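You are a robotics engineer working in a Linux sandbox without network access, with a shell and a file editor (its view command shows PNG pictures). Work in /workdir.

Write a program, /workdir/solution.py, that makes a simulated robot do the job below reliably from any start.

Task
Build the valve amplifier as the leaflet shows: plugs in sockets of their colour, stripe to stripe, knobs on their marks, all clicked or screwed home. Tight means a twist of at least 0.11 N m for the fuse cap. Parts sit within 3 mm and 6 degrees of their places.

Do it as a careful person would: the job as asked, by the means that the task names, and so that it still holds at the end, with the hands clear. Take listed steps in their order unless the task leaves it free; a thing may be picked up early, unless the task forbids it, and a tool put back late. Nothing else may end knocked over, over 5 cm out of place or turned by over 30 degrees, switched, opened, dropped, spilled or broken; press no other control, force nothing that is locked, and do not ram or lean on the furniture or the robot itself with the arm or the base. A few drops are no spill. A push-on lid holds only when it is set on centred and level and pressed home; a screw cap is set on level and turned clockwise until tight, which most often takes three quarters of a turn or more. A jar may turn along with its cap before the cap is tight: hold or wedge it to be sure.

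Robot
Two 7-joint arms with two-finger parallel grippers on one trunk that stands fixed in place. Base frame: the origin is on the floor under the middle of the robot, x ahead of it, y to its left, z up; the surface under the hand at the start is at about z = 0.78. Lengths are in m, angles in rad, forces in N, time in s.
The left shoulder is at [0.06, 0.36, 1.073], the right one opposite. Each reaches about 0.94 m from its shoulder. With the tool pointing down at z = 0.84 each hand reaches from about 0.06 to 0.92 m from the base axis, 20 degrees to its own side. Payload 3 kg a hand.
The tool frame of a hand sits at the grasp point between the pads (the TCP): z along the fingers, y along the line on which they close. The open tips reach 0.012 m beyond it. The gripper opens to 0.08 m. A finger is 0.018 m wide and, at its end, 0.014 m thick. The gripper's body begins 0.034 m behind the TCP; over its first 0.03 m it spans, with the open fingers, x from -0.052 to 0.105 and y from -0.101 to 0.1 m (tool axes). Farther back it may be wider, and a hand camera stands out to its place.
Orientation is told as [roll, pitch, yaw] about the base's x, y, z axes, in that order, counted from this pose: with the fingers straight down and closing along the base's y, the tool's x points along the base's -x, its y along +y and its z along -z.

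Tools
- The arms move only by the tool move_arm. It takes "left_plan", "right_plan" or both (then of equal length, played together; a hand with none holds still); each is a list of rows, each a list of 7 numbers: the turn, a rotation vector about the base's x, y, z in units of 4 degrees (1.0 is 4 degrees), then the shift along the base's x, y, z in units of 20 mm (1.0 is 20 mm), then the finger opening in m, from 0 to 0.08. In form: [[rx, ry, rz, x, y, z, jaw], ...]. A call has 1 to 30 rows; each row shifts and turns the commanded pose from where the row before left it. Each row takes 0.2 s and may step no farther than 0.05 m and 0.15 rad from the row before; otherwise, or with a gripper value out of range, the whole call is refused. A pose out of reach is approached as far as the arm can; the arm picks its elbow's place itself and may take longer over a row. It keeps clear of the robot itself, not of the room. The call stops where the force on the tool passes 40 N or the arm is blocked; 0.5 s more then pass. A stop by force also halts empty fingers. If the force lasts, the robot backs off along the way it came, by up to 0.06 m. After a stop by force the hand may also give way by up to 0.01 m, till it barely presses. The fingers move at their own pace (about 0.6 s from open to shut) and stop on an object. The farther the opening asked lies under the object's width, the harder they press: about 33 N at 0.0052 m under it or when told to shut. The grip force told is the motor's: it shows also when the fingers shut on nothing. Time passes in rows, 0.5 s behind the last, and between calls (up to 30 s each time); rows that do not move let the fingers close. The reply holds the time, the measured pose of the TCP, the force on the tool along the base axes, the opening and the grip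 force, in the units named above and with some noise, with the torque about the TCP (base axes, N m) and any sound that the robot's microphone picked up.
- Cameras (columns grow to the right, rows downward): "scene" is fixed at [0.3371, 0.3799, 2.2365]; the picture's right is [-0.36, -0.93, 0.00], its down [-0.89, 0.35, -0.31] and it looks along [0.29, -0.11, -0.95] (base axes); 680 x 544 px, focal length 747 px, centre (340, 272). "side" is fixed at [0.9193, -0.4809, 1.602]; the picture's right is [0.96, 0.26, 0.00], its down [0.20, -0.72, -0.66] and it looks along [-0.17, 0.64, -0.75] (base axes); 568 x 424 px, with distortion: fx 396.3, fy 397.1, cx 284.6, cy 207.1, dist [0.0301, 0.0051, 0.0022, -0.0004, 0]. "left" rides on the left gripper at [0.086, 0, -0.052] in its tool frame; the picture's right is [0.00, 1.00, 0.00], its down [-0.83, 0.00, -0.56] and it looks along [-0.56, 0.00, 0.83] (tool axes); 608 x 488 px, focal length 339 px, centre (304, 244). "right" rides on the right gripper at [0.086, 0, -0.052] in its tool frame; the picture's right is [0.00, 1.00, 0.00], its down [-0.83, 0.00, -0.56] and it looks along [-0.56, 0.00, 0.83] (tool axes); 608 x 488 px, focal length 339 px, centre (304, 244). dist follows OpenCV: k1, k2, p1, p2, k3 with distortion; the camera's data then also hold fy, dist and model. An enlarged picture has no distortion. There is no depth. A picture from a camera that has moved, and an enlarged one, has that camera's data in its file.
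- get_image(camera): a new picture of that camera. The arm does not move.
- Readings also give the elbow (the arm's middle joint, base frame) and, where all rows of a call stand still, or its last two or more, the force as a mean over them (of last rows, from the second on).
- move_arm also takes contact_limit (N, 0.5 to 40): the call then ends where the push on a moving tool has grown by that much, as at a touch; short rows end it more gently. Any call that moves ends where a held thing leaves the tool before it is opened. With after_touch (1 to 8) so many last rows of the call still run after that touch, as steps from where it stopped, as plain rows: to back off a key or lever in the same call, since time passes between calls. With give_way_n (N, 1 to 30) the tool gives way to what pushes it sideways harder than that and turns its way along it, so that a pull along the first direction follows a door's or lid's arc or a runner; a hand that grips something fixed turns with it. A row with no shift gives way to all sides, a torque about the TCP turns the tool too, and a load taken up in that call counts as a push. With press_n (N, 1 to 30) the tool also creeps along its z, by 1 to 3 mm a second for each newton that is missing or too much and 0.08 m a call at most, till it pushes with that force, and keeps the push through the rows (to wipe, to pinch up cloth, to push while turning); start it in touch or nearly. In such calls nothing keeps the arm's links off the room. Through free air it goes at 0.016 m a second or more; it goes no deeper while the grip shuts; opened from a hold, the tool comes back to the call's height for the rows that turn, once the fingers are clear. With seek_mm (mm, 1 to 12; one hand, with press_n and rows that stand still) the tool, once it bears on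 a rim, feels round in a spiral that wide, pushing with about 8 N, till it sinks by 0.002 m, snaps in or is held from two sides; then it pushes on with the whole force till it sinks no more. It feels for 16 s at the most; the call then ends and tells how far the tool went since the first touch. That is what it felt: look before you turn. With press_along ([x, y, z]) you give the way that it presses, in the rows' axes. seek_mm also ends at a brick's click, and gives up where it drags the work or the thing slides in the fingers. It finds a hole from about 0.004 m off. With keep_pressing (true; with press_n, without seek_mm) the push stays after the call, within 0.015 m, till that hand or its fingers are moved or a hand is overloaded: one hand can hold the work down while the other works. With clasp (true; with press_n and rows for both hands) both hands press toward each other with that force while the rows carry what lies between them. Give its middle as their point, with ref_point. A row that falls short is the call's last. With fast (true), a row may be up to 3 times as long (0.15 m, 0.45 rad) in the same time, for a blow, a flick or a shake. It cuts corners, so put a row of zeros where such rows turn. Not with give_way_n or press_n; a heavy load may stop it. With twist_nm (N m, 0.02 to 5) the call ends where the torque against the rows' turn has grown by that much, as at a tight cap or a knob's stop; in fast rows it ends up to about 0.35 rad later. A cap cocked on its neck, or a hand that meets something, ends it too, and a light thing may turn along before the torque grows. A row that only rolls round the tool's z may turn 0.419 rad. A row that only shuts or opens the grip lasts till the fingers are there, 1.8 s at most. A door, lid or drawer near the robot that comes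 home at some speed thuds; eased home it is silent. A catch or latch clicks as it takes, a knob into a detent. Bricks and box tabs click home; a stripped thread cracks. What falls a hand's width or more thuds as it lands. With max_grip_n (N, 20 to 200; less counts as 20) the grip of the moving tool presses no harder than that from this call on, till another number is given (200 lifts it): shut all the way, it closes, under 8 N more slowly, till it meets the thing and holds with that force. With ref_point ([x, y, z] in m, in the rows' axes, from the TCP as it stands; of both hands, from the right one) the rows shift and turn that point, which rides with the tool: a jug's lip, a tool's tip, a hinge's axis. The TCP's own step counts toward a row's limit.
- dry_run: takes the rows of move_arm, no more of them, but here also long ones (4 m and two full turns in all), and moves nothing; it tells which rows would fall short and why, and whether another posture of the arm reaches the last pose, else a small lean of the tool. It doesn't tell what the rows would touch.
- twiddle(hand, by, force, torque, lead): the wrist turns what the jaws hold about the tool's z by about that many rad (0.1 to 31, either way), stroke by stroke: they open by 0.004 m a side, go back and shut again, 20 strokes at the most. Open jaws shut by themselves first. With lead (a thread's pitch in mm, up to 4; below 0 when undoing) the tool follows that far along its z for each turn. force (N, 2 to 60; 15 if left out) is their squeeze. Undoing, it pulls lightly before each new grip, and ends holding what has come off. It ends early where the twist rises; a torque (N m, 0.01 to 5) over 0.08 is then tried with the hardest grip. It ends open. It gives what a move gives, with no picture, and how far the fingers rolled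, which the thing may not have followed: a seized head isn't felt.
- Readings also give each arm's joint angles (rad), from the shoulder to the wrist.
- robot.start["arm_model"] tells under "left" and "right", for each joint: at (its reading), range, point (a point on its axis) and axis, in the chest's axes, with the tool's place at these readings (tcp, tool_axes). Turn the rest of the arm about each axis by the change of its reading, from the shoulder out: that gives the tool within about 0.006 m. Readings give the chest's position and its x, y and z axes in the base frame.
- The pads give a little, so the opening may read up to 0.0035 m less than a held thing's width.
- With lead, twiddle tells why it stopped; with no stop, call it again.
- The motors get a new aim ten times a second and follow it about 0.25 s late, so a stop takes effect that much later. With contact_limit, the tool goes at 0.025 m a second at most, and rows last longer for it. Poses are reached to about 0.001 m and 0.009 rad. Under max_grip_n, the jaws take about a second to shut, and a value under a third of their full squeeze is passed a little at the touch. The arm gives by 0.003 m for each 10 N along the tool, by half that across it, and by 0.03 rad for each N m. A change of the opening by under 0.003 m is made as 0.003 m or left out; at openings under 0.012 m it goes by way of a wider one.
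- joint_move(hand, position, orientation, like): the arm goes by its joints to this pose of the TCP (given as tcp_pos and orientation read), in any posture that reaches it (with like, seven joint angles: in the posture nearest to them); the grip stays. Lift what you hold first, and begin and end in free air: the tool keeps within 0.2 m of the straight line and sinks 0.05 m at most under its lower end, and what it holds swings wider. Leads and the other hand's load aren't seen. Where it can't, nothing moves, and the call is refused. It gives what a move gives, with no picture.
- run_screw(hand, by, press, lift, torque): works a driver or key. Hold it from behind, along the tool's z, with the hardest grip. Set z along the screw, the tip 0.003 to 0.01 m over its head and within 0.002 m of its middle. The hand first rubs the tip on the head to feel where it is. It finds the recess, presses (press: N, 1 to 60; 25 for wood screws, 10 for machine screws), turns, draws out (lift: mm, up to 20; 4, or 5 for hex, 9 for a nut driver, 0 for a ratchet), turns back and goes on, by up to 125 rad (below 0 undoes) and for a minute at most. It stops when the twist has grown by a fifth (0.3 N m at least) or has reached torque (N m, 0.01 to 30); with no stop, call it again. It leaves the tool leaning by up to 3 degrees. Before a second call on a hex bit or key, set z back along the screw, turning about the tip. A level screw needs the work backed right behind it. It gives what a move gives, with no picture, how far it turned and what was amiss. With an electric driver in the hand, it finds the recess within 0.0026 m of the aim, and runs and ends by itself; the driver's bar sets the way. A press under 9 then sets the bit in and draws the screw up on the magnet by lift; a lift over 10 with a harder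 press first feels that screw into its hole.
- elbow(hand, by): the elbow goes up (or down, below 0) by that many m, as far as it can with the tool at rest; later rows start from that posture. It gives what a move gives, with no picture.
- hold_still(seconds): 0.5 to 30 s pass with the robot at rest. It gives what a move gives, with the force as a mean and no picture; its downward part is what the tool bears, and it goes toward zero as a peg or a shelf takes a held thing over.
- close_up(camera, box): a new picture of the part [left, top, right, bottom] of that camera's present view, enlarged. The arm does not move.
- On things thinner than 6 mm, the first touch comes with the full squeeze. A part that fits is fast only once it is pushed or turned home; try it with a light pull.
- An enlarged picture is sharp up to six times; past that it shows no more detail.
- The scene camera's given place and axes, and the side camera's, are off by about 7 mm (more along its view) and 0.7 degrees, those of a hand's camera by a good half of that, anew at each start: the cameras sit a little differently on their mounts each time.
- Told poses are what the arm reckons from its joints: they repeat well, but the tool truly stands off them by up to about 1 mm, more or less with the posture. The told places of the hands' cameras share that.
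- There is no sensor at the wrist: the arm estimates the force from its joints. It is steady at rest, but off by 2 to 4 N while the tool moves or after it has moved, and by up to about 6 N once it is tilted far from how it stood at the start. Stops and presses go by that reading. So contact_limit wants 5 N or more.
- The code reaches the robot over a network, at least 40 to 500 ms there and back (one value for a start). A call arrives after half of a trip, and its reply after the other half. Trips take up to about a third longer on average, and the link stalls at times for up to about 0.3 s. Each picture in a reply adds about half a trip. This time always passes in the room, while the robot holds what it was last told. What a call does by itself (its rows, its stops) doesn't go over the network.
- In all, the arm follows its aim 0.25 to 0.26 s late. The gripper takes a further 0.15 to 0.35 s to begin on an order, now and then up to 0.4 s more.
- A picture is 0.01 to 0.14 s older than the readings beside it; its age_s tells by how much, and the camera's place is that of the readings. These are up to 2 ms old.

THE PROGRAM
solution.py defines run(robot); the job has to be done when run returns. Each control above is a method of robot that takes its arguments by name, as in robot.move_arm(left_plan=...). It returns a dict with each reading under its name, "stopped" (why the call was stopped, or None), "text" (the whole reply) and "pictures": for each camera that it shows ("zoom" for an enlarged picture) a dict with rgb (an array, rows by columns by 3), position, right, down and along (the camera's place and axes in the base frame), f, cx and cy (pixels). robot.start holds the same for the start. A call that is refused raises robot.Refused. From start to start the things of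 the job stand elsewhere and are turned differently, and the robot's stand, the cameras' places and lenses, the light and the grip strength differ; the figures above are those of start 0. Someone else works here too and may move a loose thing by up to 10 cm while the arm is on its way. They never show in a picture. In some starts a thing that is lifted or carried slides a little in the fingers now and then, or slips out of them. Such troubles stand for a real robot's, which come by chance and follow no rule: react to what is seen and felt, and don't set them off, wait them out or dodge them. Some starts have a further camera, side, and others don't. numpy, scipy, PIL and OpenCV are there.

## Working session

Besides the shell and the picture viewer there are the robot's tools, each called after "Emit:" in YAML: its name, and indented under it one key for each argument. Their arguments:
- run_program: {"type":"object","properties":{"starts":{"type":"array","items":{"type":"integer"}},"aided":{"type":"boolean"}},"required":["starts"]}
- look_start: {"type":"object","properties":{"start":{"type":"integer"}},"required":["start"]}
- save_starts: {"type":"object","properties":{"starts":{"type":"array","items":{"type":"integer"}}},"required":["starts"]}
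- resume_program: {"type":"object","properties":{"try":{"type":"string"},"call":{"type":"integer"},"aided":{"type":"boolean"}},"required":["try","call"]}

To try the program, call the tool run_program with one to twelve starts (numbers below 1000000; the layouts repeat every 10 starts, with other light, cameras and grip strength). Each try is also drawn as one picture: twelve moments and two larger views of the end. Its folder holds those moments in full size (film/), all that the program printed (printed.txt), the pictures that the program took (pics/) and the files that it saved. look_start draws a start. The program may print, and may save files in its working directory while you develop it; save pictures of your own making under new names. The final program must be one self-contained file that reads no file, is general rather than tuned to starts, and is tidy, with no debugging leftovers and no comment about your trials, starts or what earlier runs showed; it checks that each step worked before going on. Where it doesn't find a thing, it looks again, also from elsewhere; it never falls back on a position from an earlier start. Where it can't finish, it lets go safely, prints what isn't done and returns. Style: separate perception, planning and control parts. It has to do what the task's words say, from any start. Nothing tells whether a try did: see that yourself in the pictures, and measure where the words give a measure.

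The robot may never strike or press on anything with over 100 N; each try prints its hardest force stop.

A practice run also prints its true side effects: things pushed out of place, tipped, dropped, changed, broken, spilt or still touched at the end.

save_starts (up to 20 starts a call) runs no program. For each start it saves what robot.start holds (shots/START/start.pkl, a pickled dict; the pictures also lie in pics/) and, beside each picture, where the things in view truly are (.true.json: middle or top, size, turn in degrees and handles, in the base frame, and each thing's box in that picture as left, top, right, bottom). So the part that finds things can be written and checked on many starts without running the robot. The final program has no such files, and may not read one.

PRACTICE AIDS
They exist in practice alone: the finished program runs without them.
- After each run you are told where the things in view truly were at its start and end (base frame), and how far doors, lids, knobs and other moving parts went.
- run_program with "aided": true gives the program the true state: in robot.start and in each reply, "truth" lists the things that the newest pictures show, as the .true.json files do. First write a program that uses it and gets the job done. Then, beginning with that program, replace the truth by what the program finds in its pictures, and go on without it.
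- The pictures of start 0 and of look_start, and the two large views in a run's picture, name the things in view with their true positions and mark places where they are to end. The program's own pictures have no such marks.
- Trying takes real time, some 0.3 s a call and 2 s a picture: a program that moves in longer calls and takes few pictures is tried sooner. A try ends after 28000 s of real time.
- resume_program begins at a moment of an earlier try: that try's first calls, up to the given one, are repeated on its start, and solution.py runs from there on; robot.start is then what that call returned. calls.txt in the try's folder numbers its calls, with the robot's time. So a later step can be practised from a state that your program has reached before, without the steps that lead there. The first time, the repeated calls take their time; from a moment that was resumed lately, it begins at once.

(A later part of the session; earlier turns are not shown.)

```bash
cd /workdir && cat src/36_sight.py src/40_arm.py src/42_lookout.py
```

```text
# ---- Where to look from --------------------------------------------------------------

UNSEEN_HEIGHT = 0.11        # how tall something may be that has not been found yet


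def viewpoints(reach, space, target, distances):
    """Reachable, clear tool poses whose camera has the target in view."""
    yaw, pitch, above, distance = grid(
        np.arange(0, 360, 15) * DEG, np.array([-40, -28, -14, 0, 14, 28]) * DEG, np.array([4, 18]) * DEG, distances).T
    axes = rot_z(yaw) @ rot_y(pitch) @ TOOL_DOWN
    direction = -(axes @ CAMERA_MOUNT.R @ rot_x(above))[..., 2]
    tools = Pose(target + distance[:, None] * direction - axes @ CAMERA_MOUNT.p, axes)
    ease = np.minimum(reach.posture(tools).ease, reach.posture(tools.raised(0.03)).ease)
    tools = tools[(ease > 0.5) & (direction[:, 2] > 0.45)]
    tools = tools[(space.frame @ tools).apply(HAND_POINTS[::9])[..., 0].max(axis=1) < MAT.high[0] - 50 * MM]
    tools = tools[space.lift(tools, hand_points(FULL_OPENING)[::2]) == 0]
    return tools[space.lift(reach.posture(tools).forearm, FOREARM_POINTS) == 0]


def eye_directions(tools, target):
    return unit(tools.apply(CAMERA_MOUNT.p) - target)


def calibration_tour(reach, space, chassis):
    """Tool poses that show the chassis from sides that differ as much as possible."""
    tools, traits = [], []
    for side in (-1, 1):
        target = chassis.apply([0, side * 0.09, 0])
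        some = viewpoints(reach, space, target, [0.27])
        tools.append(some[eye_directions(some, target)[:, 2] > 0.62])
        traits.append(np.column_stack([tools[-1].R[..., 0], 2 * tools[-1].axis, np.full(len(tools[-1]), side / 2)]))
    tools, traits, chosen = Pose.stack(tools), np.concatenate(traits), [0]
    while len(chosen) < 8:
        chosen.append(np.argmax(np.linalg.norm(traits[:, None] - traits[chosen], axis=2).min(axis=1)))
    return sorted(tools[chosen], key=lambda tool: reach.posture(tool).roll)


def survey_tour(reach, space, chassis, slant):
    """Tool poses that show this arm's half of the bench from above, leaning toward the slant."""
    side, tour = np.sign(reach.shoulder[1]), []
    for x, y in [(-12, 4), (14, 4), (14, 18), (12, 33), (12, 48), (2, 62), (-16, 62), (-20, 46), (-12, 34), (-12, 20)]:
        target = chassis.apply([x / 100, side * y / 100, MAT.top])
        tools = viewpoints(reach, space, target, [0.33])
        if len(tools):
            turning = abs(reach.posture(tools).roll - np.mean(reach.roll_range))
            tour.append(tools[np.argmax(eye_directions(tools, target) @ unit(UP + slant) - 0.02 * turning)])
    return tour


class CloseTour:
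    """Chooses tool poses for close views of a part, each adding the most to those before it."""

    def __init__(self, reach, space, surroundings, part):
        self.tools = viewpoints(reach, space, part.middle, [0.16, 0.2, 0.25, 0.31])
        self.eyes, self.directions = self.tools.apply(CAMERA_MOUNT.p), eye_directions(self.tools, part.middle)
        self.posture = reach.posture(self.tools)
        self.worth = (surroundings.in_sight(self.eyes, part.pose.apply(part.kind.shape.hull[::3])).mean(axis=1)
                      - 1.5 * np.linalg.norm(self.eyes - part.middle, axis=1) - 2 * (self.directions[:, 2] - 0.82) ** 2
                      + 0.2 * self.posture.ease - 0.04 * abs(self.posture.roll - np.mean(reach.roll_range)))
        self.novelty = np.full(len(self.tools), 0.9)
        # How squarely each eye sees each side of a standing plug's base, and how squarely that has been seen.
        self.sides = heading(np.arange(24) * 15 * DEG)
        bare = surroundings.in_sight(self.eyes, part.pose.p + PLUG_RADIUS * self.sides + 8 * MM * UP)
        self.sight = unit(self.directions * [1, 1, 0]) @ self.sides.T * bare * (part.kind.plug and part.standing)
        self.seen = np.zeros(len(self.sides))

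    def next_pose(self, part, roll):
        """Where to look from next, given what is known of the part by now and how the wrist is turned."""
        gains = self.novelty + 1.5 * np.mean((self.sight > 0.5) & (self.seen <= 0.5), axis=1)
        if reversible(part):
            gains += 0.7 * squareness(part, self.eyes)
        elif part.mark_seen:
            stripe = np.argmin(self.sides @ part.pose.R[:, 0])
            gains += 4 * np.maximum(self.sight[:, stripe] - self.seen[stripe], 0)
        best = np.argmax(self.worth + gains - 0.08 * abs(self.posture.roll - roll))
        self.worth[best] -= 1
        self.novelty = np.minimum(self.novelty, np.linalg.norm(self.directions - self.directions[best], axis=1))
        self.seen = np.maximum(self.seen, self.sight[best])
        return self.tools[best]


# ======================================================================================
# Control
# ======================================================================================

class Setback(Exception):
    """A step that did not work out; the hand has to be freed and the bench looked at again."""


class Doubt(Setback):
    """A setback for which another look at one part is enough."""


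class Arm:
    """Moves one hand and takes its camera's pictures."""

    def __init__(self, robot, hand):
        self.robot, self.hand = robot, hand
        self.reach = Reach(robot.start["arm_model"][hand], robot.start["chest position"])
        self.mount_error, self.white = np.zeros(6), np.ones(3)
        self.frame = Pose()     # brings what this arm reckons into line with the other one
        self.reply = robot.start
        self.aim = self.pose
        self.jaw = FULL_OPENING
        self.load = None        # the kind of part in the hand, and the tool's pose in that part's frame
        self.heard = ""
        outward = np.sign(self.reach.shoulder[1]) * 35 * DEG
        self.home = Pose(self.reach.shoulder + 0.57 * heading(outward), rot_z(outward) @ TOOL_DOWN)

    def reading(self, name):
        return self.reply[f"{self.hand}_{name}"]

    @property
    def pose(self):
        turn = Rotation.from_euler("xyz", self.reading("orientation")).as_matrix()
        return self.frame @ Pose(self.reading("tcp_pos"), turn @ TOOL_DOWN)

    @property
    def joints(self):
        return np.array(self.reading("joint angles"))

    @property
    def width(self):
        return self.reading("width")

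    @property
    def force(self):
        return np.array(self.reading("ft_force"))

    @property
    def points(self):
        """The hand and what it holds, as points in the tool frame."""
        points = hand_points(round(max(self.width, self.jaw), 3))
        return np.concatenate([points, load_points(*self.load)]) if self.load else points

    def is_at(self, goal, leeway=1.0):
        return close_by(goal, self.pose, leeway)

    def retake_aim(self):
        """Where nothing pushes the hand and it still is not at its aim, the robot has let go of that aim."""
        if not self.is_at(self.aim):
            self.aim = self.pose

    def order(self, control, **arguments):
        """Calls one of the robot's controls. Returns why it was stopped, if it was."""
        try:
            self.reply = control(**arguments)
        except self.robot.Refused as refusal:
            self.aim = self.pose
            raise Setback(f"a move was refused: {refusal}") from refusal
        text = self.reply["text"]
        self.heard += " ".join(line for line in text.splitlines() if line.startswith("heard"))
        if self.reply["stopped"] or "out of reach" in text and not self.is_at(self.aim):
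            self.aim = self.pose
        return self.reply["stopped"]

    def row(self, start, end):
        turn, shift = rotation_vector(end.R @ start.R.T) / (4 * DEG), (end.p - start.p) / (20 * MM)
        return [float(value) for value in (*turn @ self.frame.R, *shift @ self.frame.R, self.jaw)]

    def play(self, poses, **options):
        """Goes through the poses, one a row. Returns why it was stopped, if it was."""
        for first in range(0, len(poses), 30):
            some = poses[first:first + 30]
            rows = [self.row(a, b) for a, b in zip([self.aim, *some], some)]
            self.aim = some[-1]
            stopped = self.order(self.robot.move_arm, **{f"{self.hand}_plan": rows}, **options)
            if self.aim is not some[-1]:
                return stopped
        return None

    @staticmethod
    def paced(path, step, turn=0.14):
        """The path as a list of poses no farther apart than the step and the turn."""
        turns = rotation_vector(path.R[1:] @ np.swapaxes(path.R[:-1], 1, 2))
        shifts = np.diff(path.p, axis=0)
        efforts = np.maximum(np.linalg.norm(shifts, axis=1) / step, np.linalg.norm(turns, axis=1) / turn) + 1e-9
        marks = np.concatenate([[0], np.cumsum(efforts)])
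        places = np.interp(spaced(0, marks[-1], 1)[1:], marks, np.arange(len(path)))
        legs = np.minimum(places.astype(int), len(shifts) - 1)
        return [Pose(path.p[k] + (s - k) * shifts[k], rotation((s - k) * turns[k]) @ path.R[k])
                for s, k in zip(places, legs)]

    def line(self, goal, step=15 * MM, **options):
        return self.play(self.paced(Pose.stack([self.aim, goal]), step), **options)

    def set_jaw(self, opening, **options):
        self.jaw = float(np.clip(opening, 0, FULL_OPENING))
        self.play([self.aim], **options)

    def cross(self, space, goal):
        """Rises, goes over whatever stands between and sinks to the goal."""
        path = route(self.reach, space, self.aim, goal, self.points)
        if path is None:
            raise Setback(f"the {self.hand} arm finds no way")
        rise = self.paced(Pose.stack([self.aim, path[0]]), 20 * MM)
        sink = self.paced(Pose.stack([path[-1], goal]), 20 * MM)
        if self.play(rise + [path[0]] + self.paced(path, 40 * MM) + [path[-1]] + sink):
            raise Setback(f"the {self.hand} arm was stopped on its way")

    def swing(self, space, goal):
        """Goes to the goal by its joints, ending elbow up, if that way is short and clear. Returns whether it did."""
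        own = self.frame.inverse() @ goal
        joints = self.reach.joints_for(own)
        path = self.frame @ self.reach.tool_at(np.linspace(self.joints, joints, 60))
        if np.linalg.norm(path.p[-1] - goal.p) > 3 * MM or not may_swing(self.reach, space, path, self.points):
            return False
        if self.width < self.jaw - 5 * MM:
            self.set_jaw(self.jaw)
        orientation = Rotation.from_matrix(own.R @ TOOL_DOWN).as_euler("xyz")
        self.aim = goal
        try:
            stopped = self.order(self.robot.joint_move, hand=self.hand, position=own.p.tolist(),
                                 orientation=orientation.tolist(), like=joints.tolist())
        except Setback:
            return False
        if stopped:
            raise Setback(f"the {self.hand} arm was stopped on its way")
        return True

    def travel(self, space, goal):
        """Goes to a pose in free air. The elbow wanders when the arm follows rows, so it is set right as needed."""
        if self.load or not self.swing(space, goal):
            self.cross(space, goal)
            wander = abs(self.joints[2]) if self.is_at(goal) else np.inf
            if wander > 0.4 and not self.swing(space, goal) and wander > 0.9:
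                self.cross(space, self.home)
                self.swing(space, self.home)
                self.cross(space, goal)
        if not self.is_at(goal):
            self.aim = self.pose
            self.cross(space, goal)
        if not self.is_at(goal):
            raise Setback(f"the {self.hand} arm did not arrive")

    def over(self, space, pose):
        """The lowest pose straight over this one from which the hand may travel."""
        return pose.raised(space.lift(Pose.stack([pose]), self.points)[0])

    def lower(self, goal, heights, limit=9):
        """Sinks to each of these heights over the goal, making up for the arm's lag. Returns whether something stopped it."""
        for height in heights:
            lag = rotation(np.clip(rotation_vector(self.aim.R @ self.pose.R.T), -0.01, 0.01) / 2)
            drift = np.clip(self.aim.p - self.pose.p, -1.5 * MM, 1.5 * MM) / 2
            start, end = self.aim, Pose(goal.p + drift + height * UP, lag @ goal.R)
            if self.line(end, 4 * MM, contact_limit=limit):
                way = unit(end.p - start.p)
                self.aim = Pose(start.p + way * ((self.pose.p - start.p) @ way), end.R)
                self.retake_aim()
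                return True
            if not self.is_at(end, 1.5):
                return True
        return False

    def picture(self, target=None, radius=None):
        """A view through the hand's camera, enlarged to a ball round the target if one is given."""
        if target is None:
            picture = self.robot.get_image(camera=self.hand)["pictures"][self.hand]
        else:
            whole = View(self.robot.start["pictures"][self.hand])
            whole.told = self.pose @ CAMERA_MOUNT
            whole.remount(self.mount_error)
            half = whole.size / 2 * np.clip(2 * radius / whole.pixel_size(target) / whole.size[1], 1 / 6, 0.95)
            middle = np.clip(whole.project(target), half, whole.size - half)
            box = [int(round(edge)) for edge in (*(middle - half), *(middle + half))]
            picture = self.robot.close_up(camera=self.hand, box=box)["pictures"]["zoom"]
        view = View(picture, self.white, self.pose, self.width)
        view.told = self.frame @ view.told
        return view.remount(self.mount_error)


class Crew:
    """The two arms, of which only one is over the bench at a time."""

    def __init__(self, robot):
        self.arms = {hand: Arm(robot, hand) for hand in HANDS}

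    def park(self, space, but=None):
        for arm in self.arms.values():
            if arm.hand != but and np.linalg.norm(arm.aim.p - arm.home.p) > 10 * MM:
                arm.travel(space, arm.home)

    def free_hands(self):
        """Sets down whatever a hand still holds, right where it is."""
        for arm in self.arms.values():
            if arm.jaw == 0:
                if arm.load and arm.width > 10 * MM:
                    arm.lower(arm.aim, [TABLE_HEIGHT - arm.aim.p[2]], limit=7)
                arm.set_jaw(arm.width + 10 * MM)
            arm.load = None

    def call(self, hand, space):
        self.park(space, but=hand)
        return self.arms[hand]


class Lookout:
    """Takes the pictures that keep the model of the bench true."""

    PLAUSIBLE, FOUND, SURE = 0.15, 0.33, 0.45       # grades of a part's score

    def __init__(self, robot, crew):
        self.robot, self.crew = robot, crew
        self.bench, self.surveys = Bench(self.find_chassis()), 0
        for hand in HANDS:
            self.calibrate(hand)

    def find_chassis(self):
        def views():
            yield from (View(self.robot.start["pictures"][camera]) for camera in (*HANDS, "scene"))
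            for arm in self.crew.arms.values():
                arm.line(arm.home, 30 * MM)
            yield View(self.robot.get_image(camera="scene")["pictures"]["scene"])
            for arm in self.crew.arms.values():
                for inward in (0.4, 0.7, 1.0):
                    arm.line(Pose(arm.home.p * [1.2, 1 - inward, 1], TOOL_DOWN), 30 * MM)
                    yield arm.picture()
                arm.line(arm.home, 30 * MM)

        for chassis in map(spot_chassis, views()):
            if chassis is not None:
                return chassis
        raise Setback("the chassis was not found")

    def calibrate(self, hand):
        """Finds how a hand's camera sits on its mount, and where its arm reckons the chassis to be."""
        bench, views = self.bench, []
        space = bench.space(floor=UNSEEN_HEIGHT)
        arm = self.crew.call(hand, space)
        for _ in self.visits(arm, space, calibration_tour(arm.reach, space, bench.chassis)):
            views.append(arm.picture())
        arm.mount_error, chassis, count = calibrate(views, bench.chassis, [4 * MM, 0.007, 30 * MM, 0.1])
        if count < 3:
            raise Setback(f"the {hand} camera could not make out the chassis")
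        arm.white = deck_colour(views, chassis)
        if hand == HANDS[0]:
            bench.chassis = chassis
        arm.frame = bench.chassis @ chassis.inverse()
        arm.aim = arm.frame @ arm.aim

    @staticmethod
    def visits(arm, space, tour):
        """Brings the hand to each pose of a tour that it can get to."""
        arm.jaw = FULL_OPENING
        for tool in tour:
            try:
                arm.travel(space, tool)
            except Setback:
                continue
            yield tool

    def survey(self):
        """Looks over the whole bench for the loose parts, from another side each time."""
        bench, views = self.bench, []
        slant = 0.35 * heading(2.4 * self.surveys) * (self.surveys > 0)
        self.surveys += 1
        space = bench.space(floor=UNSEEN_HEIGHT)
        for hand in reversed(HANDS):
            arm = self.crew.call(hand, space)
            views += [arm.picture() for _ in self.visits(arm, space, survey_tour(arm.reach, space, bench.chassis, slant))]
        before, unseen = bench.loose(*LEAFLET), [part for part in bench.built() if part.doubt > MEASURED]
        bench.parts = [part for part in bench.parts if part not in before + unseen]
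        wanted = {kind: bench.missing(kind) for kind in LEAFLET} | {RING: 9}
        for part in find_parts(views, bench.chassis, wanted, before, bench.built(), bench.space(), on_deck=False):
            self.admit(part)
        wanted = {kind: bench.missing(kind) for kind in LEAFLET}
        for part in find_parts(views, bench.chassis, wanted, [], bench.parts, bench.space(), on_deck=True):
            self.admit(part)
        for part in unseen:     # what could not be made out on its seat must be there if it is nowhere else
            if bench.missing(part.kind):
                bench.swap(None, replace(part, doubt=MEASURED))

    def admit(self, part):
        """Adds a find to the bench if it is missing there, after a close look if it is doubtful."""
        def welcome(part):
            lacking = part.kind is RING or self.bench.missing(part.kind)
            return lacking and not any(overlap(part, other) for other in self.bench.parts)

        if part.score < (self.FOUND if part.kind is RING else self.PLAUSIBLE) or not welcome(part):
            return
        if part.score < self.SURE or part.kind is SHIELD and not part.standing:
            part = self.examine(replace(part, doubt=DISTURBED if part.score < self.FOUND else SIGHTED), floor=UNSEEN_HEIGHT)
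        if part and welcome(part):
            self.bench.swap(None, part)
            if part.kind.plug and part.pose.lean < 10 * DEG and part.pose.p[2] < self.bench.chassis.p[2]:
                self.admit(Part(RING, Pose(part.pose.p - RING_HEIGHT * UP), self.SURE))

    def examine(self, part, hand=None, floor=0.0):
        """The part as close views show it, or None if they do not. A hand that is to take it also sees its way round."""
        arms, kind = self.crew.arms, part.kind
        space, surroundings = self.bench.space(floor=floor), self.bench.space(part)
        nearest = min(arms, key=lambda hand: level_distance(arms[hand].reach.shoulder, part.middle))
        arm, views, found = self.crew.call(hand or nearest, space), [], replace(part, score=0)
        tour = CloseTour(arm.reach, space, surroundings, part)
        for _ in self.visits(arm, space, (tour.next_pose(found, arm.joints[-1]) for _ in tour.tools[:6])):
            views.append(arm.picture(part.middle, kind.size + 2 * part.doubt + 9 * MM))
            if len(views) < 2:
                continue
            found = measure(part, views, surroundings)
            if found.score < self.SURE:
                wider = measure(replace(part, doubt=SIGHTED if part.doubt > SIGHTED else DISTURBED), views, surroundings)
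                found = wider if wider.score > 1.1 * found.score else found
            unread = hand and (reversible(found) or kind.mark and found.standing) and found.mark_seen < PLAIN
            if found.score < self.PLAUSIBLE or not unread and (found.score > self.SURE or len(views) > 2):
                break
        return replace(found, doubt=MEASURED if hand else SIGHTED) if found.score > self.FOUND else None

    def verify(self, arm, part):
        """The part itself if pictures show it at its pose; else what they show of it near by, or None."""
        if confirms(arm.picture(part.middle, part.kind.size + 12 * MM), part, self.bench.space(part)):
            return part
        found = self.examine(part, arm.hand)
        return part if found and coincide(found, part) else found
```

```bash
cd /workdir && cat src/44_fitter.py src/46_run.py src/26_search.py src/28_measure.py
```

```text
class Fitter:
    """Carries out one move: takes the part, brings it over and sets it down or builds it in."""

    PUSHES = (30, 33, 36)   # forces in newtons for the tries at a push fit
    GIVE = 0.3 * MM         # how far the arm yields to a newton
    TIGHT = 0.15            # the twist in newton metres that the fuse cap is given
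    PITCH = 1.5             # of its thread, in millimetres

    def __init__(self, move, crew, planner, lookout):
        self.move, self.kind, self.planner, self.lookout, self.bench = move, move.part.kind, planner, lookout, planner.bench
        self.arm = crew.call(move.hand, self.bench.space())
        self.grip = move.grip

    def run(self):
        self.take()
        try:
            self.bring()
            if self.move.seat is None:
                self.set_down(self.move.goal)
            else:
                self.build_in()
        except Setback:
            if self.holding:
                self.put_back()
            raise

    @property
    def holding(self):
        return self.arm.jaw == 0 and 0.6 * self.move.width < self.arm.width < self.move.width + 3 * MM

    @property
    def held(self):
        part = self.move.part
        return Part(self.kind, self.arm.pose @ self.grip.inverse(), mark_seen=part.mark_seen * part.standing)

    @property
    def height(self):
        return self.held.pose.p[2] - self.move.goal.p[2]

    def require(self, condition, failure):
        if not condition:
            raise Setback(f"the {self.kind.name} {failure}")

    def verify(self, part, failure):
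        seen = self.lookout.verify(self.arm, part)
        if seen is not part:
            self.bench.swap(part, seen or replace(part, doubt=DISTURBED))
            raise (Doubt if seen else Setback)(f"the {self.kind.name} {failure}")

    def hover(self):
        tool, space = self.move.part.pose @ self.grip, self.bench.space()
        self.arm.jaw = self.planner.opening(self.bench.space(self.move.part), self.move.width, tool)
        if not self.arm.is_at(self.arm.over(space, tool)):
            self.arm.travel(space, self.arm.over(space, tool))

    def take(self):
        arm, part = self.arm, self.move.part
        tool = part.pose @ self.grip
        self.hover()
        self.verify(part, "has moved")
        self.hover()
        if abs(arm.width - arm.jaw) > 3 * MM:
            arm.set_jaw(arm.jaw)
        self.require(not arm.lower(tool, [(arm.aim.p[2] - tool.p[2]) * 0.6, 0]), "could not be reached")
        arm.set_jaw(0)
        self.require(self.holding, "was not gripped")
        self.bench.swap(part, None)
        for other in self.bench.neighbours(part, 20 * MM):
            if not other.standing:
                self.bench.swap(other, replace(other, doubt=DISTURBED))
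        arm.load = self.kind, self.grip

    def bring(self):
        space = self.bench.space()
        self.arm.travel(space, self.arm.over(space, self.move.goal @ self.grip))

    def align(self, goal):
        """Sees how the part sits in the fingers and holds it straight over the goal, if the hand has room for that."""
        arm, space = self.arm, self.bench.space()
        self.require(self.holding, "slipped out")
        arm.retake_aim()
        held = measure_held(self.held, arm.picture(self.held.middle, self.kind.size + 12 * MM))
        self.grip = held.pose.inverse() @ arm.pose
        arm.load = self.kind, self.grip
        tool = goal @ self.grip
        if not close_by(tool, goal @ self.move.grip) and not self.planner.has_room(space, self.move.width, tool):
            return False
        if not arm.is_at(arm.over(space, tool)):
            arm.line(arm.over(space, tool), 8 * MM)
        return True

    def put_back(self):
        space = self.bench.space()
        self.arm.travel(space, self.arm.over(space, self.move.part.pose @ self.move.grip))
        self.set_down(self.move.part.pose)

    def set_down(self, goal):
        straight = self.align(goal)
        tool = goal @ self.grip
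        if not straight:
            tool = tool.turned(rotation_vector(goal.R @ self.move.grip.R @ tool.R.T), goal.p)
        self.arm.lower(tool, [13 * MM, -12 * MM], limit=7)
        self.let_go(replace(self.held, doubt=SIGHTED if self.held.standing else DISTURBED))

    def let_go(self, part):
        """Opens the fingers and rises. A hand that is drawn aside as they open still clings to the part and tries again."""
        arm = self.arm
        arm.line(arm.pose, 5 * MM)
        opening = self.planner.opening(self.bench.space(), self.move.width, arm.pose)
        arm.set_jaw(opening)
        for _ in range(3):
            if not arm.is_at(arm.aim):
                arm.set_jaw(self.move.width + 2 * MM)
                arm.set_jaw(opening)
        arm.load = None
        self.bench.swap(None, part)
        arm.line(arm.over(self.bench.space(), arm.aim), 8 * MM)

    def build_in(self):
        self.enter()
        if self.kind.fastening == "snap":
            self.require(any(self.push_home(force) for force in self.PUSHES), "did not click home")
        elif self.kind.fastening == "screw":
            self.screw_home()
        part = replace(self.move.part, pose=self.move.goal, seat=self.move.seat)
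        self.let_go(part)
        self.verify(part, "does not sit right")

    def enter(self):
        """Lowers the part into or onto its counterpart, trying round about if it comes to bear on the rim."""
        arm, lead_in = self.arm, self.kind.lead_in
        entered = 3 * MM if self.kind.fastening == "rest" else lead_in - 3 * MM
        for offset in [*np.zeros((2, 3)), *heading(np.arange(5) * 144 * DEG) * 2 * MM]:
            self.require(self.align(self.move.goal), "has turned in the fingers")
            arm.heard = ""
            arm.lower((self.move.goal @ self.grip).shifted(offset), [lead_in + 10 * MM, lead_in + 3 * MM, -12 * MM], limit=10)
            self.require(self.holding, "slipped out")
            if self.height < entered or "snap" in arm.heard:
                return
            arm.line(arm.over(self.bench.space(), arm.aim), 8 * MM)
        self.require(False, "does not go in")

    def push_home(self, force):
        """Pushes till the part clicks or the force is reached. Where no click was heard, a light pull tells if it is fast."""
        arm = self.arm
        for _ in range(12):
            depth = np.clip((force - arm.force[2]) * self.GIVE, 2.5 * MM, 8 * MM)
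            aside = np.clip(0.5 * self.GIVE * arm.force, -1 * MM, 1 * MM) * [1, 1, 0]
            if "snap" in arm.heard or arm.force[2] > force or arm.line(arm.aim.shifted(aside - depth * UP), 3 * MM):
                break
        if "snap" in arm.heard:
            return True
        arm.line(arm.pose, 5 * MM)
        before = self.height
        arm.line(arm.aim.raised(3.5 * MM))
        return self.height < min(before + 1.2 * MM, 3 * MM)

    def screw_home(self):
        """Turns the cap in strokes short enough for the hand to clear its neighbours, till it is tight twice running."""
        arm, tight, turned = self.arm, 0, 0.0
        start, stroke = self.planner.stroke(arm.hand, self.bench.space(), self.kind, self.move.goal @ self.grip)
        top = arm.pose.p[2]
        while tight < 2:
            self.require(turned < 35, "does not come tight")
            sunk = min(turned / (2 * np.pi) * self.PITCH, 4.5) * MM
            arm.line(Pose([*start.p[:2], top - sunk], start.R))
            stopped = arm.order(arm.robot.twiddle, hand=arm.hand, by=stroke, force=15, torque=self.TIGHT, lead=self.PITCH)
            arm.aim, arm.jaw = arm.pose, arm.width
            tight, turned = tight + 1 if stopped and "torque asked" in stopped else 0, turned + stroke


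class Builder:
    """Works through the leaflet."""

    TRIES = 12              # setbacks that one step of the leaflet may have

    def __init__(self, robot):
        self.crew = Crew(robot)
        self.lookout = Lookout(robot, self.crew)
        self.bench = self.lookout.bench
        self.planner = Planner(self.bench, {hand: arm.reach for hand, arm in self.crew.arms.items()})

    def build(self):
        """Builds in as much as it can, clears the hands and returns the kinds of part that are not done."""
        self.lookout.survey()
        for kind in LEAFLET:
            if not self.do_step(kind):
                break
        with suppress(Setback):
            self.crew.park(self.bench.space())
        return [kind for kind in LEAFLET if self.bench.free_seats(kind)]

    def do_step(self, kind):
        """Builds in all parts of a kind, going about it a little differently after each setback."""
        for attempt in range(self.TRIES):
            self.planner.whim = 0.2 * attempt
            try:
                self.fit_all(kind)
                return True
            except Setback as setback:
                print(f"Setback: {setback}.")
                self.crew.free_hands()
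                if not isinstance(setback, Doubt):
                    with suppress(Setback):
                        self.lookout.survey()
        return False

    def fit_all(self, kind):
        for _ in range(25):
            if not self.bench.free_seats(kind):
                return
            if not self.bench.loose(kind):
                raise Setback(f"a {kind.name} has not been found")
            Fitter(self.choose_move(kind), self.crew, self.planner, self.lookout).run()
        raise Setback(f"the {kind.name} gets no nearer to its seat")

    def choose_move(self, kind):
        """Plans a move, and plans again after a close look at the part that it takes."""
        for part in self.bench.loose(*LEAFLET):
            if part.doubt > SIGHTED:
                self.refresh(part)
        while True:
            move = self.planner.next_move(kind)
            if not move:
                raise Setback(f"no way was found to take a {kind.name}")
            if move.part.doubt <= MEASURED:
                return move
            self.refresh(move.part, move.hand)

    def refresh(self, part, hand=None):
        if not self.bench.swap(part, self.lookout.examine(part, hand)):
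            raise Setback(f"a {part.kind.name} is not where it was")


def run(robot):
    try:
        undone = Builder(robot).build()
    except Setback as setback:
        print(f"Setback: {setback}.")
        undone = LEAFLET
    print(f"Not done: {', '.join(kind.name for kind in undone)}." if undone else "The amplifier is built.")
# ---- Searching the bench for parts by their colours ----------------------------------

LATTICE = np.array([2, 2, 4]) * MM


def probes(kind, pose):
    """For each of a part's materials, lattice points that should show it and others round them that should not."""
    reach = np.ceil((kind.size + 10 * MM) / LATTICE).astype(int)
    cells = grid(*[np.arange(-n, n + 1) for n in reach])
    points = (cells + np.rint(pose.apply(kind.middle) / LATTICE)) * LATTICE
    points = np.random.default_rng(0).permutation(points)
    local = pose.inverse().apply(points)
    for material, solid in looks_of(kind, pose):
        inside = points[solid.holds(local, 0 if solid.hollow else -2 * MM)]
        half = max(3 * MM, pose.axis[2] * (solid.top - solid.bottom) / 2)
        level = abs(points[:, 2] - pose.apply(UP * (solid.bottom + solid.top) / 2)[2]) < half
        around = solid.holds(local[level], 8 * MM) & ~solid.holds(local[level], 3 * MM)
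        yield material, inside[:40], points[level][around][:40]


def lying_pose(kind, yaw):
    """A part on its side, with its middle over the origin."""
    return Pose(kind.width / 2 * UP, rot_z(yaw) @ rot_y(np.pi / 2)) @ Pose(-kind.middle)


def resting_poses(kind, on_deck):
    """Ways in which a part may rest with its middle over the origin, which is on the deck or else on the mat."""
    floors = (0.0,) if on_deck else (0.0, -MAT_THICKNESS)
    if kind is RING:
        return [Pose()]
    if kind is COVER:
        return [Pose(z * UP, rot_z(yaw)) for z in floors for yaw in np.arange(0, 180, 10) * DEG]
    standing = [Pose(z * UP) for z in ((RING_HEIGHT,) if kind.plug else floors)]
    yaws = np.arange(0, 360, 10) if kind.plug else np.arange(0, 180, 15) if kind is SHIELD else []
    return standing + [lying_pose(kind, yaw * DEG).raised(z) for z in floors for yaw in yaws]


@cache
def templates(kind, standing, on_deck):
    poses = [pose for pose in resting_poses(kind, on_deck) if Part(kind, pose).standing == standing]
    return [(pose, list(probes(kind, pose))) for pose in poses]


class ColourField:
    """How well, by all the views together, each lattice point over the bench shows each material."""

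    def __init__(self, views, chassis, parts, on_deck):
        self.frame, self.on_deck = chassis.raised(0 if on_deck else MAT.top), on_deck
        self.low, high = np.array([(-0.19, -0.25), (0.18, 0.25)] if on_deck else [(-0.30, -0.76), (0.28, 0.76)])
        self.shape = np.rint((high - self.low) / LATTICE[:2]).astype(int)
        known = [(shape, chassis @ Pose(place)) for shape, place in CHASSIS_SOLIDS if not on_deck or shape is not CHASSIS_BODY]
        known += [(part.kind.shape, part.pose) for part in parts]
        self.views = [(view, 1 - (view.fingers | view.covered(known, 1 * MM))) for view in views]
        self.coverages, self.images, self.layers = {}, {}, {}

    def _gather(self, images, level):
        total = np.zeros(self.shape, np.float32)
        corner = self.frame.apply([*self.low, level * LATTICE[2]])
        for (view, _), image in zip(self.views, images):
            lens = np.array([[view.focal, 0, view.centre[0]], [0, view.focal, view.centre[1]], [0, 0, 1]])
            plane = np.column_stack([self.frame.R[:, [1, 0]] * LATTICE[0], corner - view.camera.p])
            total += cv2.warpPerspective(image, lens @ view.camera.R.T @ plane, tuple(self.shape[::-1]),
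                                         flags=cv2.INTER_LINEAR | cv2.WARP_INVERSE_MAP)
        return total

    def _layer(self, material, level):
        if level not in self.coverages:
            self.coverages[level] = self._gather([255 * free for _, free in self.views], level) + 50
        if (material, level) not in self.layers:
            self.layers[material, level] = self._gather(self.images[material], level) / self.coverages[level]
        return self.layers[material, level]

    def _mean(self, material, points, border):
        total = np.zeros(self.shape - 2 * border, np.float32)
        for i, j, level in np.rint(points / LATTICE).astype(int) + [border, border, 0]:
            total += self._layer(material, level)[i:i + total.shape[0], j:j + total.shape[1]]
        return total / len(points)

    def candidates(self, kind, standing, count):
        """The poses at which the colours suit this kind of part best."""
        self.images = {material: [view.likeness(material) * free for view, free in self.views] for material, _ in kind.looks}
        self.layers = {}
        border = int((kind.size + 12 * MM) / LATTICE[0]) + 1
        best = np.zeros(self.shape - 2 * border, np.float32)
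        which = np.zeros(best.shape, int)
        options = templates(kind, standing, self.on_deck)
        for index, (_, groups) in enumerate(options):
            score = colour_merit([[self._mean(material, some, border) for some in both] for material, *both in groups], 0.7)
            which[score > best] = index
            best = np.maximum(best, score)
        peaks = np.argwhere((best == ndimage.maximum_filter(best, 13)) & (best > 0.12))
        return [self.frame @ options[which[i, j]][0].shifted([*self.low, 0] + LATTICE * [i + border, j + border, 0])
                for i, j in sorted(peaks, key=lambda peak: -best[tuple(peak)])[:count]]


def best_views(views, kind, pose, count, space=None):
    """The views that show a part best, from sides that differ."""
    points = pose.apply(kind.shape.hull[::3])
    shares = {view: view.shows(points, space).mean() for view in views}
    directions = {view: unit(view.camera.p - pose.p) for view in views if shares[view] > 0.35}

    def worth(view):
        novelty = min([0.5] + [np.linalg.norm(directions[view] - directions[other]) for other in chosen])
        return shares[view] * (novelty + 0.1) * np.sqrt(directions[view][2]) / (view.pixel_size(pose.p) + 1 * MM)

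    chosen = []
    while len(chosen) < min(count, len(directions)):
        chosen.append(max((view for view in directions if view not in chosen), key=worth))
    return chosen


def overlap(a, b):
    """Whether two parts claim the same room."""
    def inside(one, other):
        core = one.kind.middle + np.multiply.outer([0.3, 0.7], one.kind.shape.hull - one.kind.middle).reshape(-1, 3)
        return other.kind.shape.holds((other.pose.inverse() @ one.pose).apply(core)).mean()

    if {a.kind.plug, b.kind.plug} == {True, False} and RING in (a.kind, b.kind):
        return False
    return max(inside(a, b), inside(b, a)) > 0.2


def find_parts(views, chassis, wanted, earlier, known, space, on_deck):
    """What may be parts of the wanted kinds and numbers besides those known, the likeliest first."""
    colours, found = ColourField(views, chassis, known, on_deck), []
    for part in earlier:
        some = best_views(views, part.kind, part.pose, 4, space)
        if some:
            found.append(fit_part(part.kind, part.pose, some, freedom(2 * MM, 1 * MM, 0.02, 0.04), space))
    for kind, count in wanted.items():
        for standing in (True, False) if count else ():
            for pose in colours.candidates(kind, standing, count + 3):
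                flat = looks_of(kind, pose)[0][1].hollow
                spread = freedom(2.5 * MM if flat else 7 * MM, 1.5 * MM if standing else 5 * MM, 0.04 if standing else 0.1, 0.15)
                some = best_views(views, kind, pose, 4, space)
                options = lookalikes(kind, pose, rough=True)
                if on_deck and not standing and kind in (RECTIFIER, POWER, DRIVER):     # the deck has the colour of glass
                    options = [pose.turned(turn * DEG * UP, pose.apply(9 * MM * UP)) for turn in range(0, 360, 20)]
                if len(some) >= 2:
                    found.append(fit_likeliest(kind, options, some, spread, space))
    return sorted(found, key=credit, reverse=True)


def credit(part):
    """A small part also fits into a corner of a large one, and any pale patch is like a lying shield."""
    return part.score * (0.5 if part.kind.size < 18 * MM or part.kind is SHIELD and not part.standing else 1)


# ---- Measuring a part whose place is roughly known -----------------------------------

def squareness(part, eyes):
    """Up to 1, how squarely each eye faces a part's stripe, or else one of its ends."""
    toward = part.pose.inverse().apply(eyes) - part.kind.middle
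    return -unit(toward * [1, 1, 0])[..., 0] if part.kind.plug else np.minimum(1.7 * abs(unit(toward)[..., 2]), 1)


def with_mark(part, views, space=None):
    """The part, turned so that its stripe or pointer is where the clearest view shows it."""
    best, most = part, 0
    for view in views:
        turn, contrast = read_mark(part.kind, part.pose, view, space)
        turned = replace(part, pose=part.pose @ Pose(R=rot_z(turn)))
        seen = squareness(turned, view.camera.p) if contrast > 0.6 else GLIMPSED
        if contrast > 0.3 and seen * min(contrast, 1) > most:
            best, most = replace(turned, mark_seen=seen), seen * min(contrast, 1)
    return best


def rechecked(part, view, space=None):
    """A part whose mark is known, with that mark read again if the view faces it."""
    legible = part.kind.mark and part.standing and part.marked and squareness(part, view.camera.p) > LEGIBLE
    again = with_mark(replace(part, mark_seen=0), [view] if legible else [], space)
    return again if again.marked else part


def reversible(part):
    """Whether a part looks much the same end for end."""
    return part.kind in (COVER, SHIELD, FUSE_CAP) or part.kind is CAPACITOR and not part.standing


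def right_way_up(part, views, space):
    """A reversible part, turned end for end if the views that face its ends say so."""
    reverse = end_for_end(part.pose, CAN if part.kind is CAPACITOR else part.kind.shape)
    evidence = sum(sign * top_likeness(part.kind, pose, view, space)
                   for sign, pose in ((1, part.pose), (-1, reverse))
                   for view in views if unit(view.camera.p - part.middle) @ pose.axis > 0.45)
    return replace(part, pose=reverse if evidence < -0.3 else part.pose, mark_seen=min(abs(evidence), 1))


def settled(part, views, space):
    """A part that stands nearly upright, set flat on what is under it if the views allow that."""
    kind = part.kind
    upright = part.pose.turned(swing(part.pose.axis, UP), part.middle)
    drop = upright.p[2] - space.support(kind, upright.p)
    options = [(upright.raised(-drop), 0, 0.88)] * bool(abs(drop) < 7 * MM) + [(upright, 1 * MM, 0.96)]
    for pose, vertical, share in options:
        flat = fit_part(kind, pose, views, freedom(1 * MM, vertical, 0, 0.03), space)
        if flat.score > share * part.score:
            return flat
    return part


def measure(part, views, space):
    """The part as several close views show it."""
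    kind, doubt = part.kind, max(part.doubt, SIGHTED)
    spread = freedom(doubt, 2 * MM, 0.04 if part.standing and doubt == SIGHTED else 15 * doubt, 25 * doubt)
    found = fit_likeliest(kind, lookalikes(kind, part.pose, doubt > SIGHTED), views, spread, space)
    if kind in (COVER, KNOB, JEWEL, FUSE_CAP):
        spread = freedom(2 * MM, 2 * MM, *((0.03, 0.03) if kind is COVER else (0.05, 0.25)))
        tumbled = fit_likeliest(kind, tumbles(kind, found.pose), views, spread, space)
        found = tumbled if tumbled.score > 1.06 * found.score else found
    found = settled(found, views, space) if found.pose.lean < 5 * DEG else found
    if reversible(found):
        return right_way_up(found, views, space)
    if kind.plug and found.standing:
        seen_side = np.sum([unit(found.pose.inverse().apply(view.camera.p)) for view in views], axis=0)
        found = replace(found, pose=found.pose @ Pose(R=rot_z(bearing(seen_side))))    # a stripe not seen is at the back
    return with_mark(found, views, space) if kind.mark and found.standing else found


def coincide(found, part):
    """Whether a part was found at its pose, well within what the task allows."""
    offset, symmetry = part.pose.inverse() @ found.pose, part.kind.symmetry
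    turn_known = part.standing and (found.marked or not part.kind.mark)
    askew = abs(wrap(symmetry * offset.yaw)) / max(symmetry, 1) if turn_known else 0
    return np.linalg.norm(found.middle - part.middle) < 2.8 * MM and max(offset.lean, askew) < 4.5 * DEG


def confirms(view, part, space):
    """Whether a view agrees that a part is at its pose, or at least shows too little of that place to deny it."""
    edges, _ = part.kind.shape.outline(part.pose.inverse().apply(view.camera.p), 3 * MM)
    if view.shows(part.pose.apply(edges), space).mean() < 0.3:
        return True
    pose, outline = fit_outline(part.kind, part.pose, [view], freedom(1 * MM, 0.3 * MM, 0.005, 0.02), space)
    colour = max(colour_score(part.kind, pose, [view], space), 0.15)    # a glossy face may mirror a light
    return np.sqrt(outline * colour) > 0.25 and coincide(rechecked(replace(part, pose=pose), view, space), part)


def measure_held(part, view):
    """A part in the hand as that hand's camera shows it. It can only slide and swivel between the pads."""
    def spread(slide, swivel):
        turns = view.tool.R * [0.01, swivel, 0.01]
        shifts = np.cross(turns.T, part.middle - view.tool.apply(PAD_AHEAD * UP)).T
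        return np.block([[view.tool.R * [slide, 0.3 * MM, slide], shifts], [np.zeros((3, 3)), turns]])

    firm, slid = (fit_part(part.kind, part.pose, [view], spread(*doubts)) for doubts in ((0.8 * MM, 0.02), (5 * MM, 0.15)))
    found = slid if slid.score > 1.15 * firm.score else firm
    return rechecked(replace(found, mark_seen=part.mark_seen), view)
```

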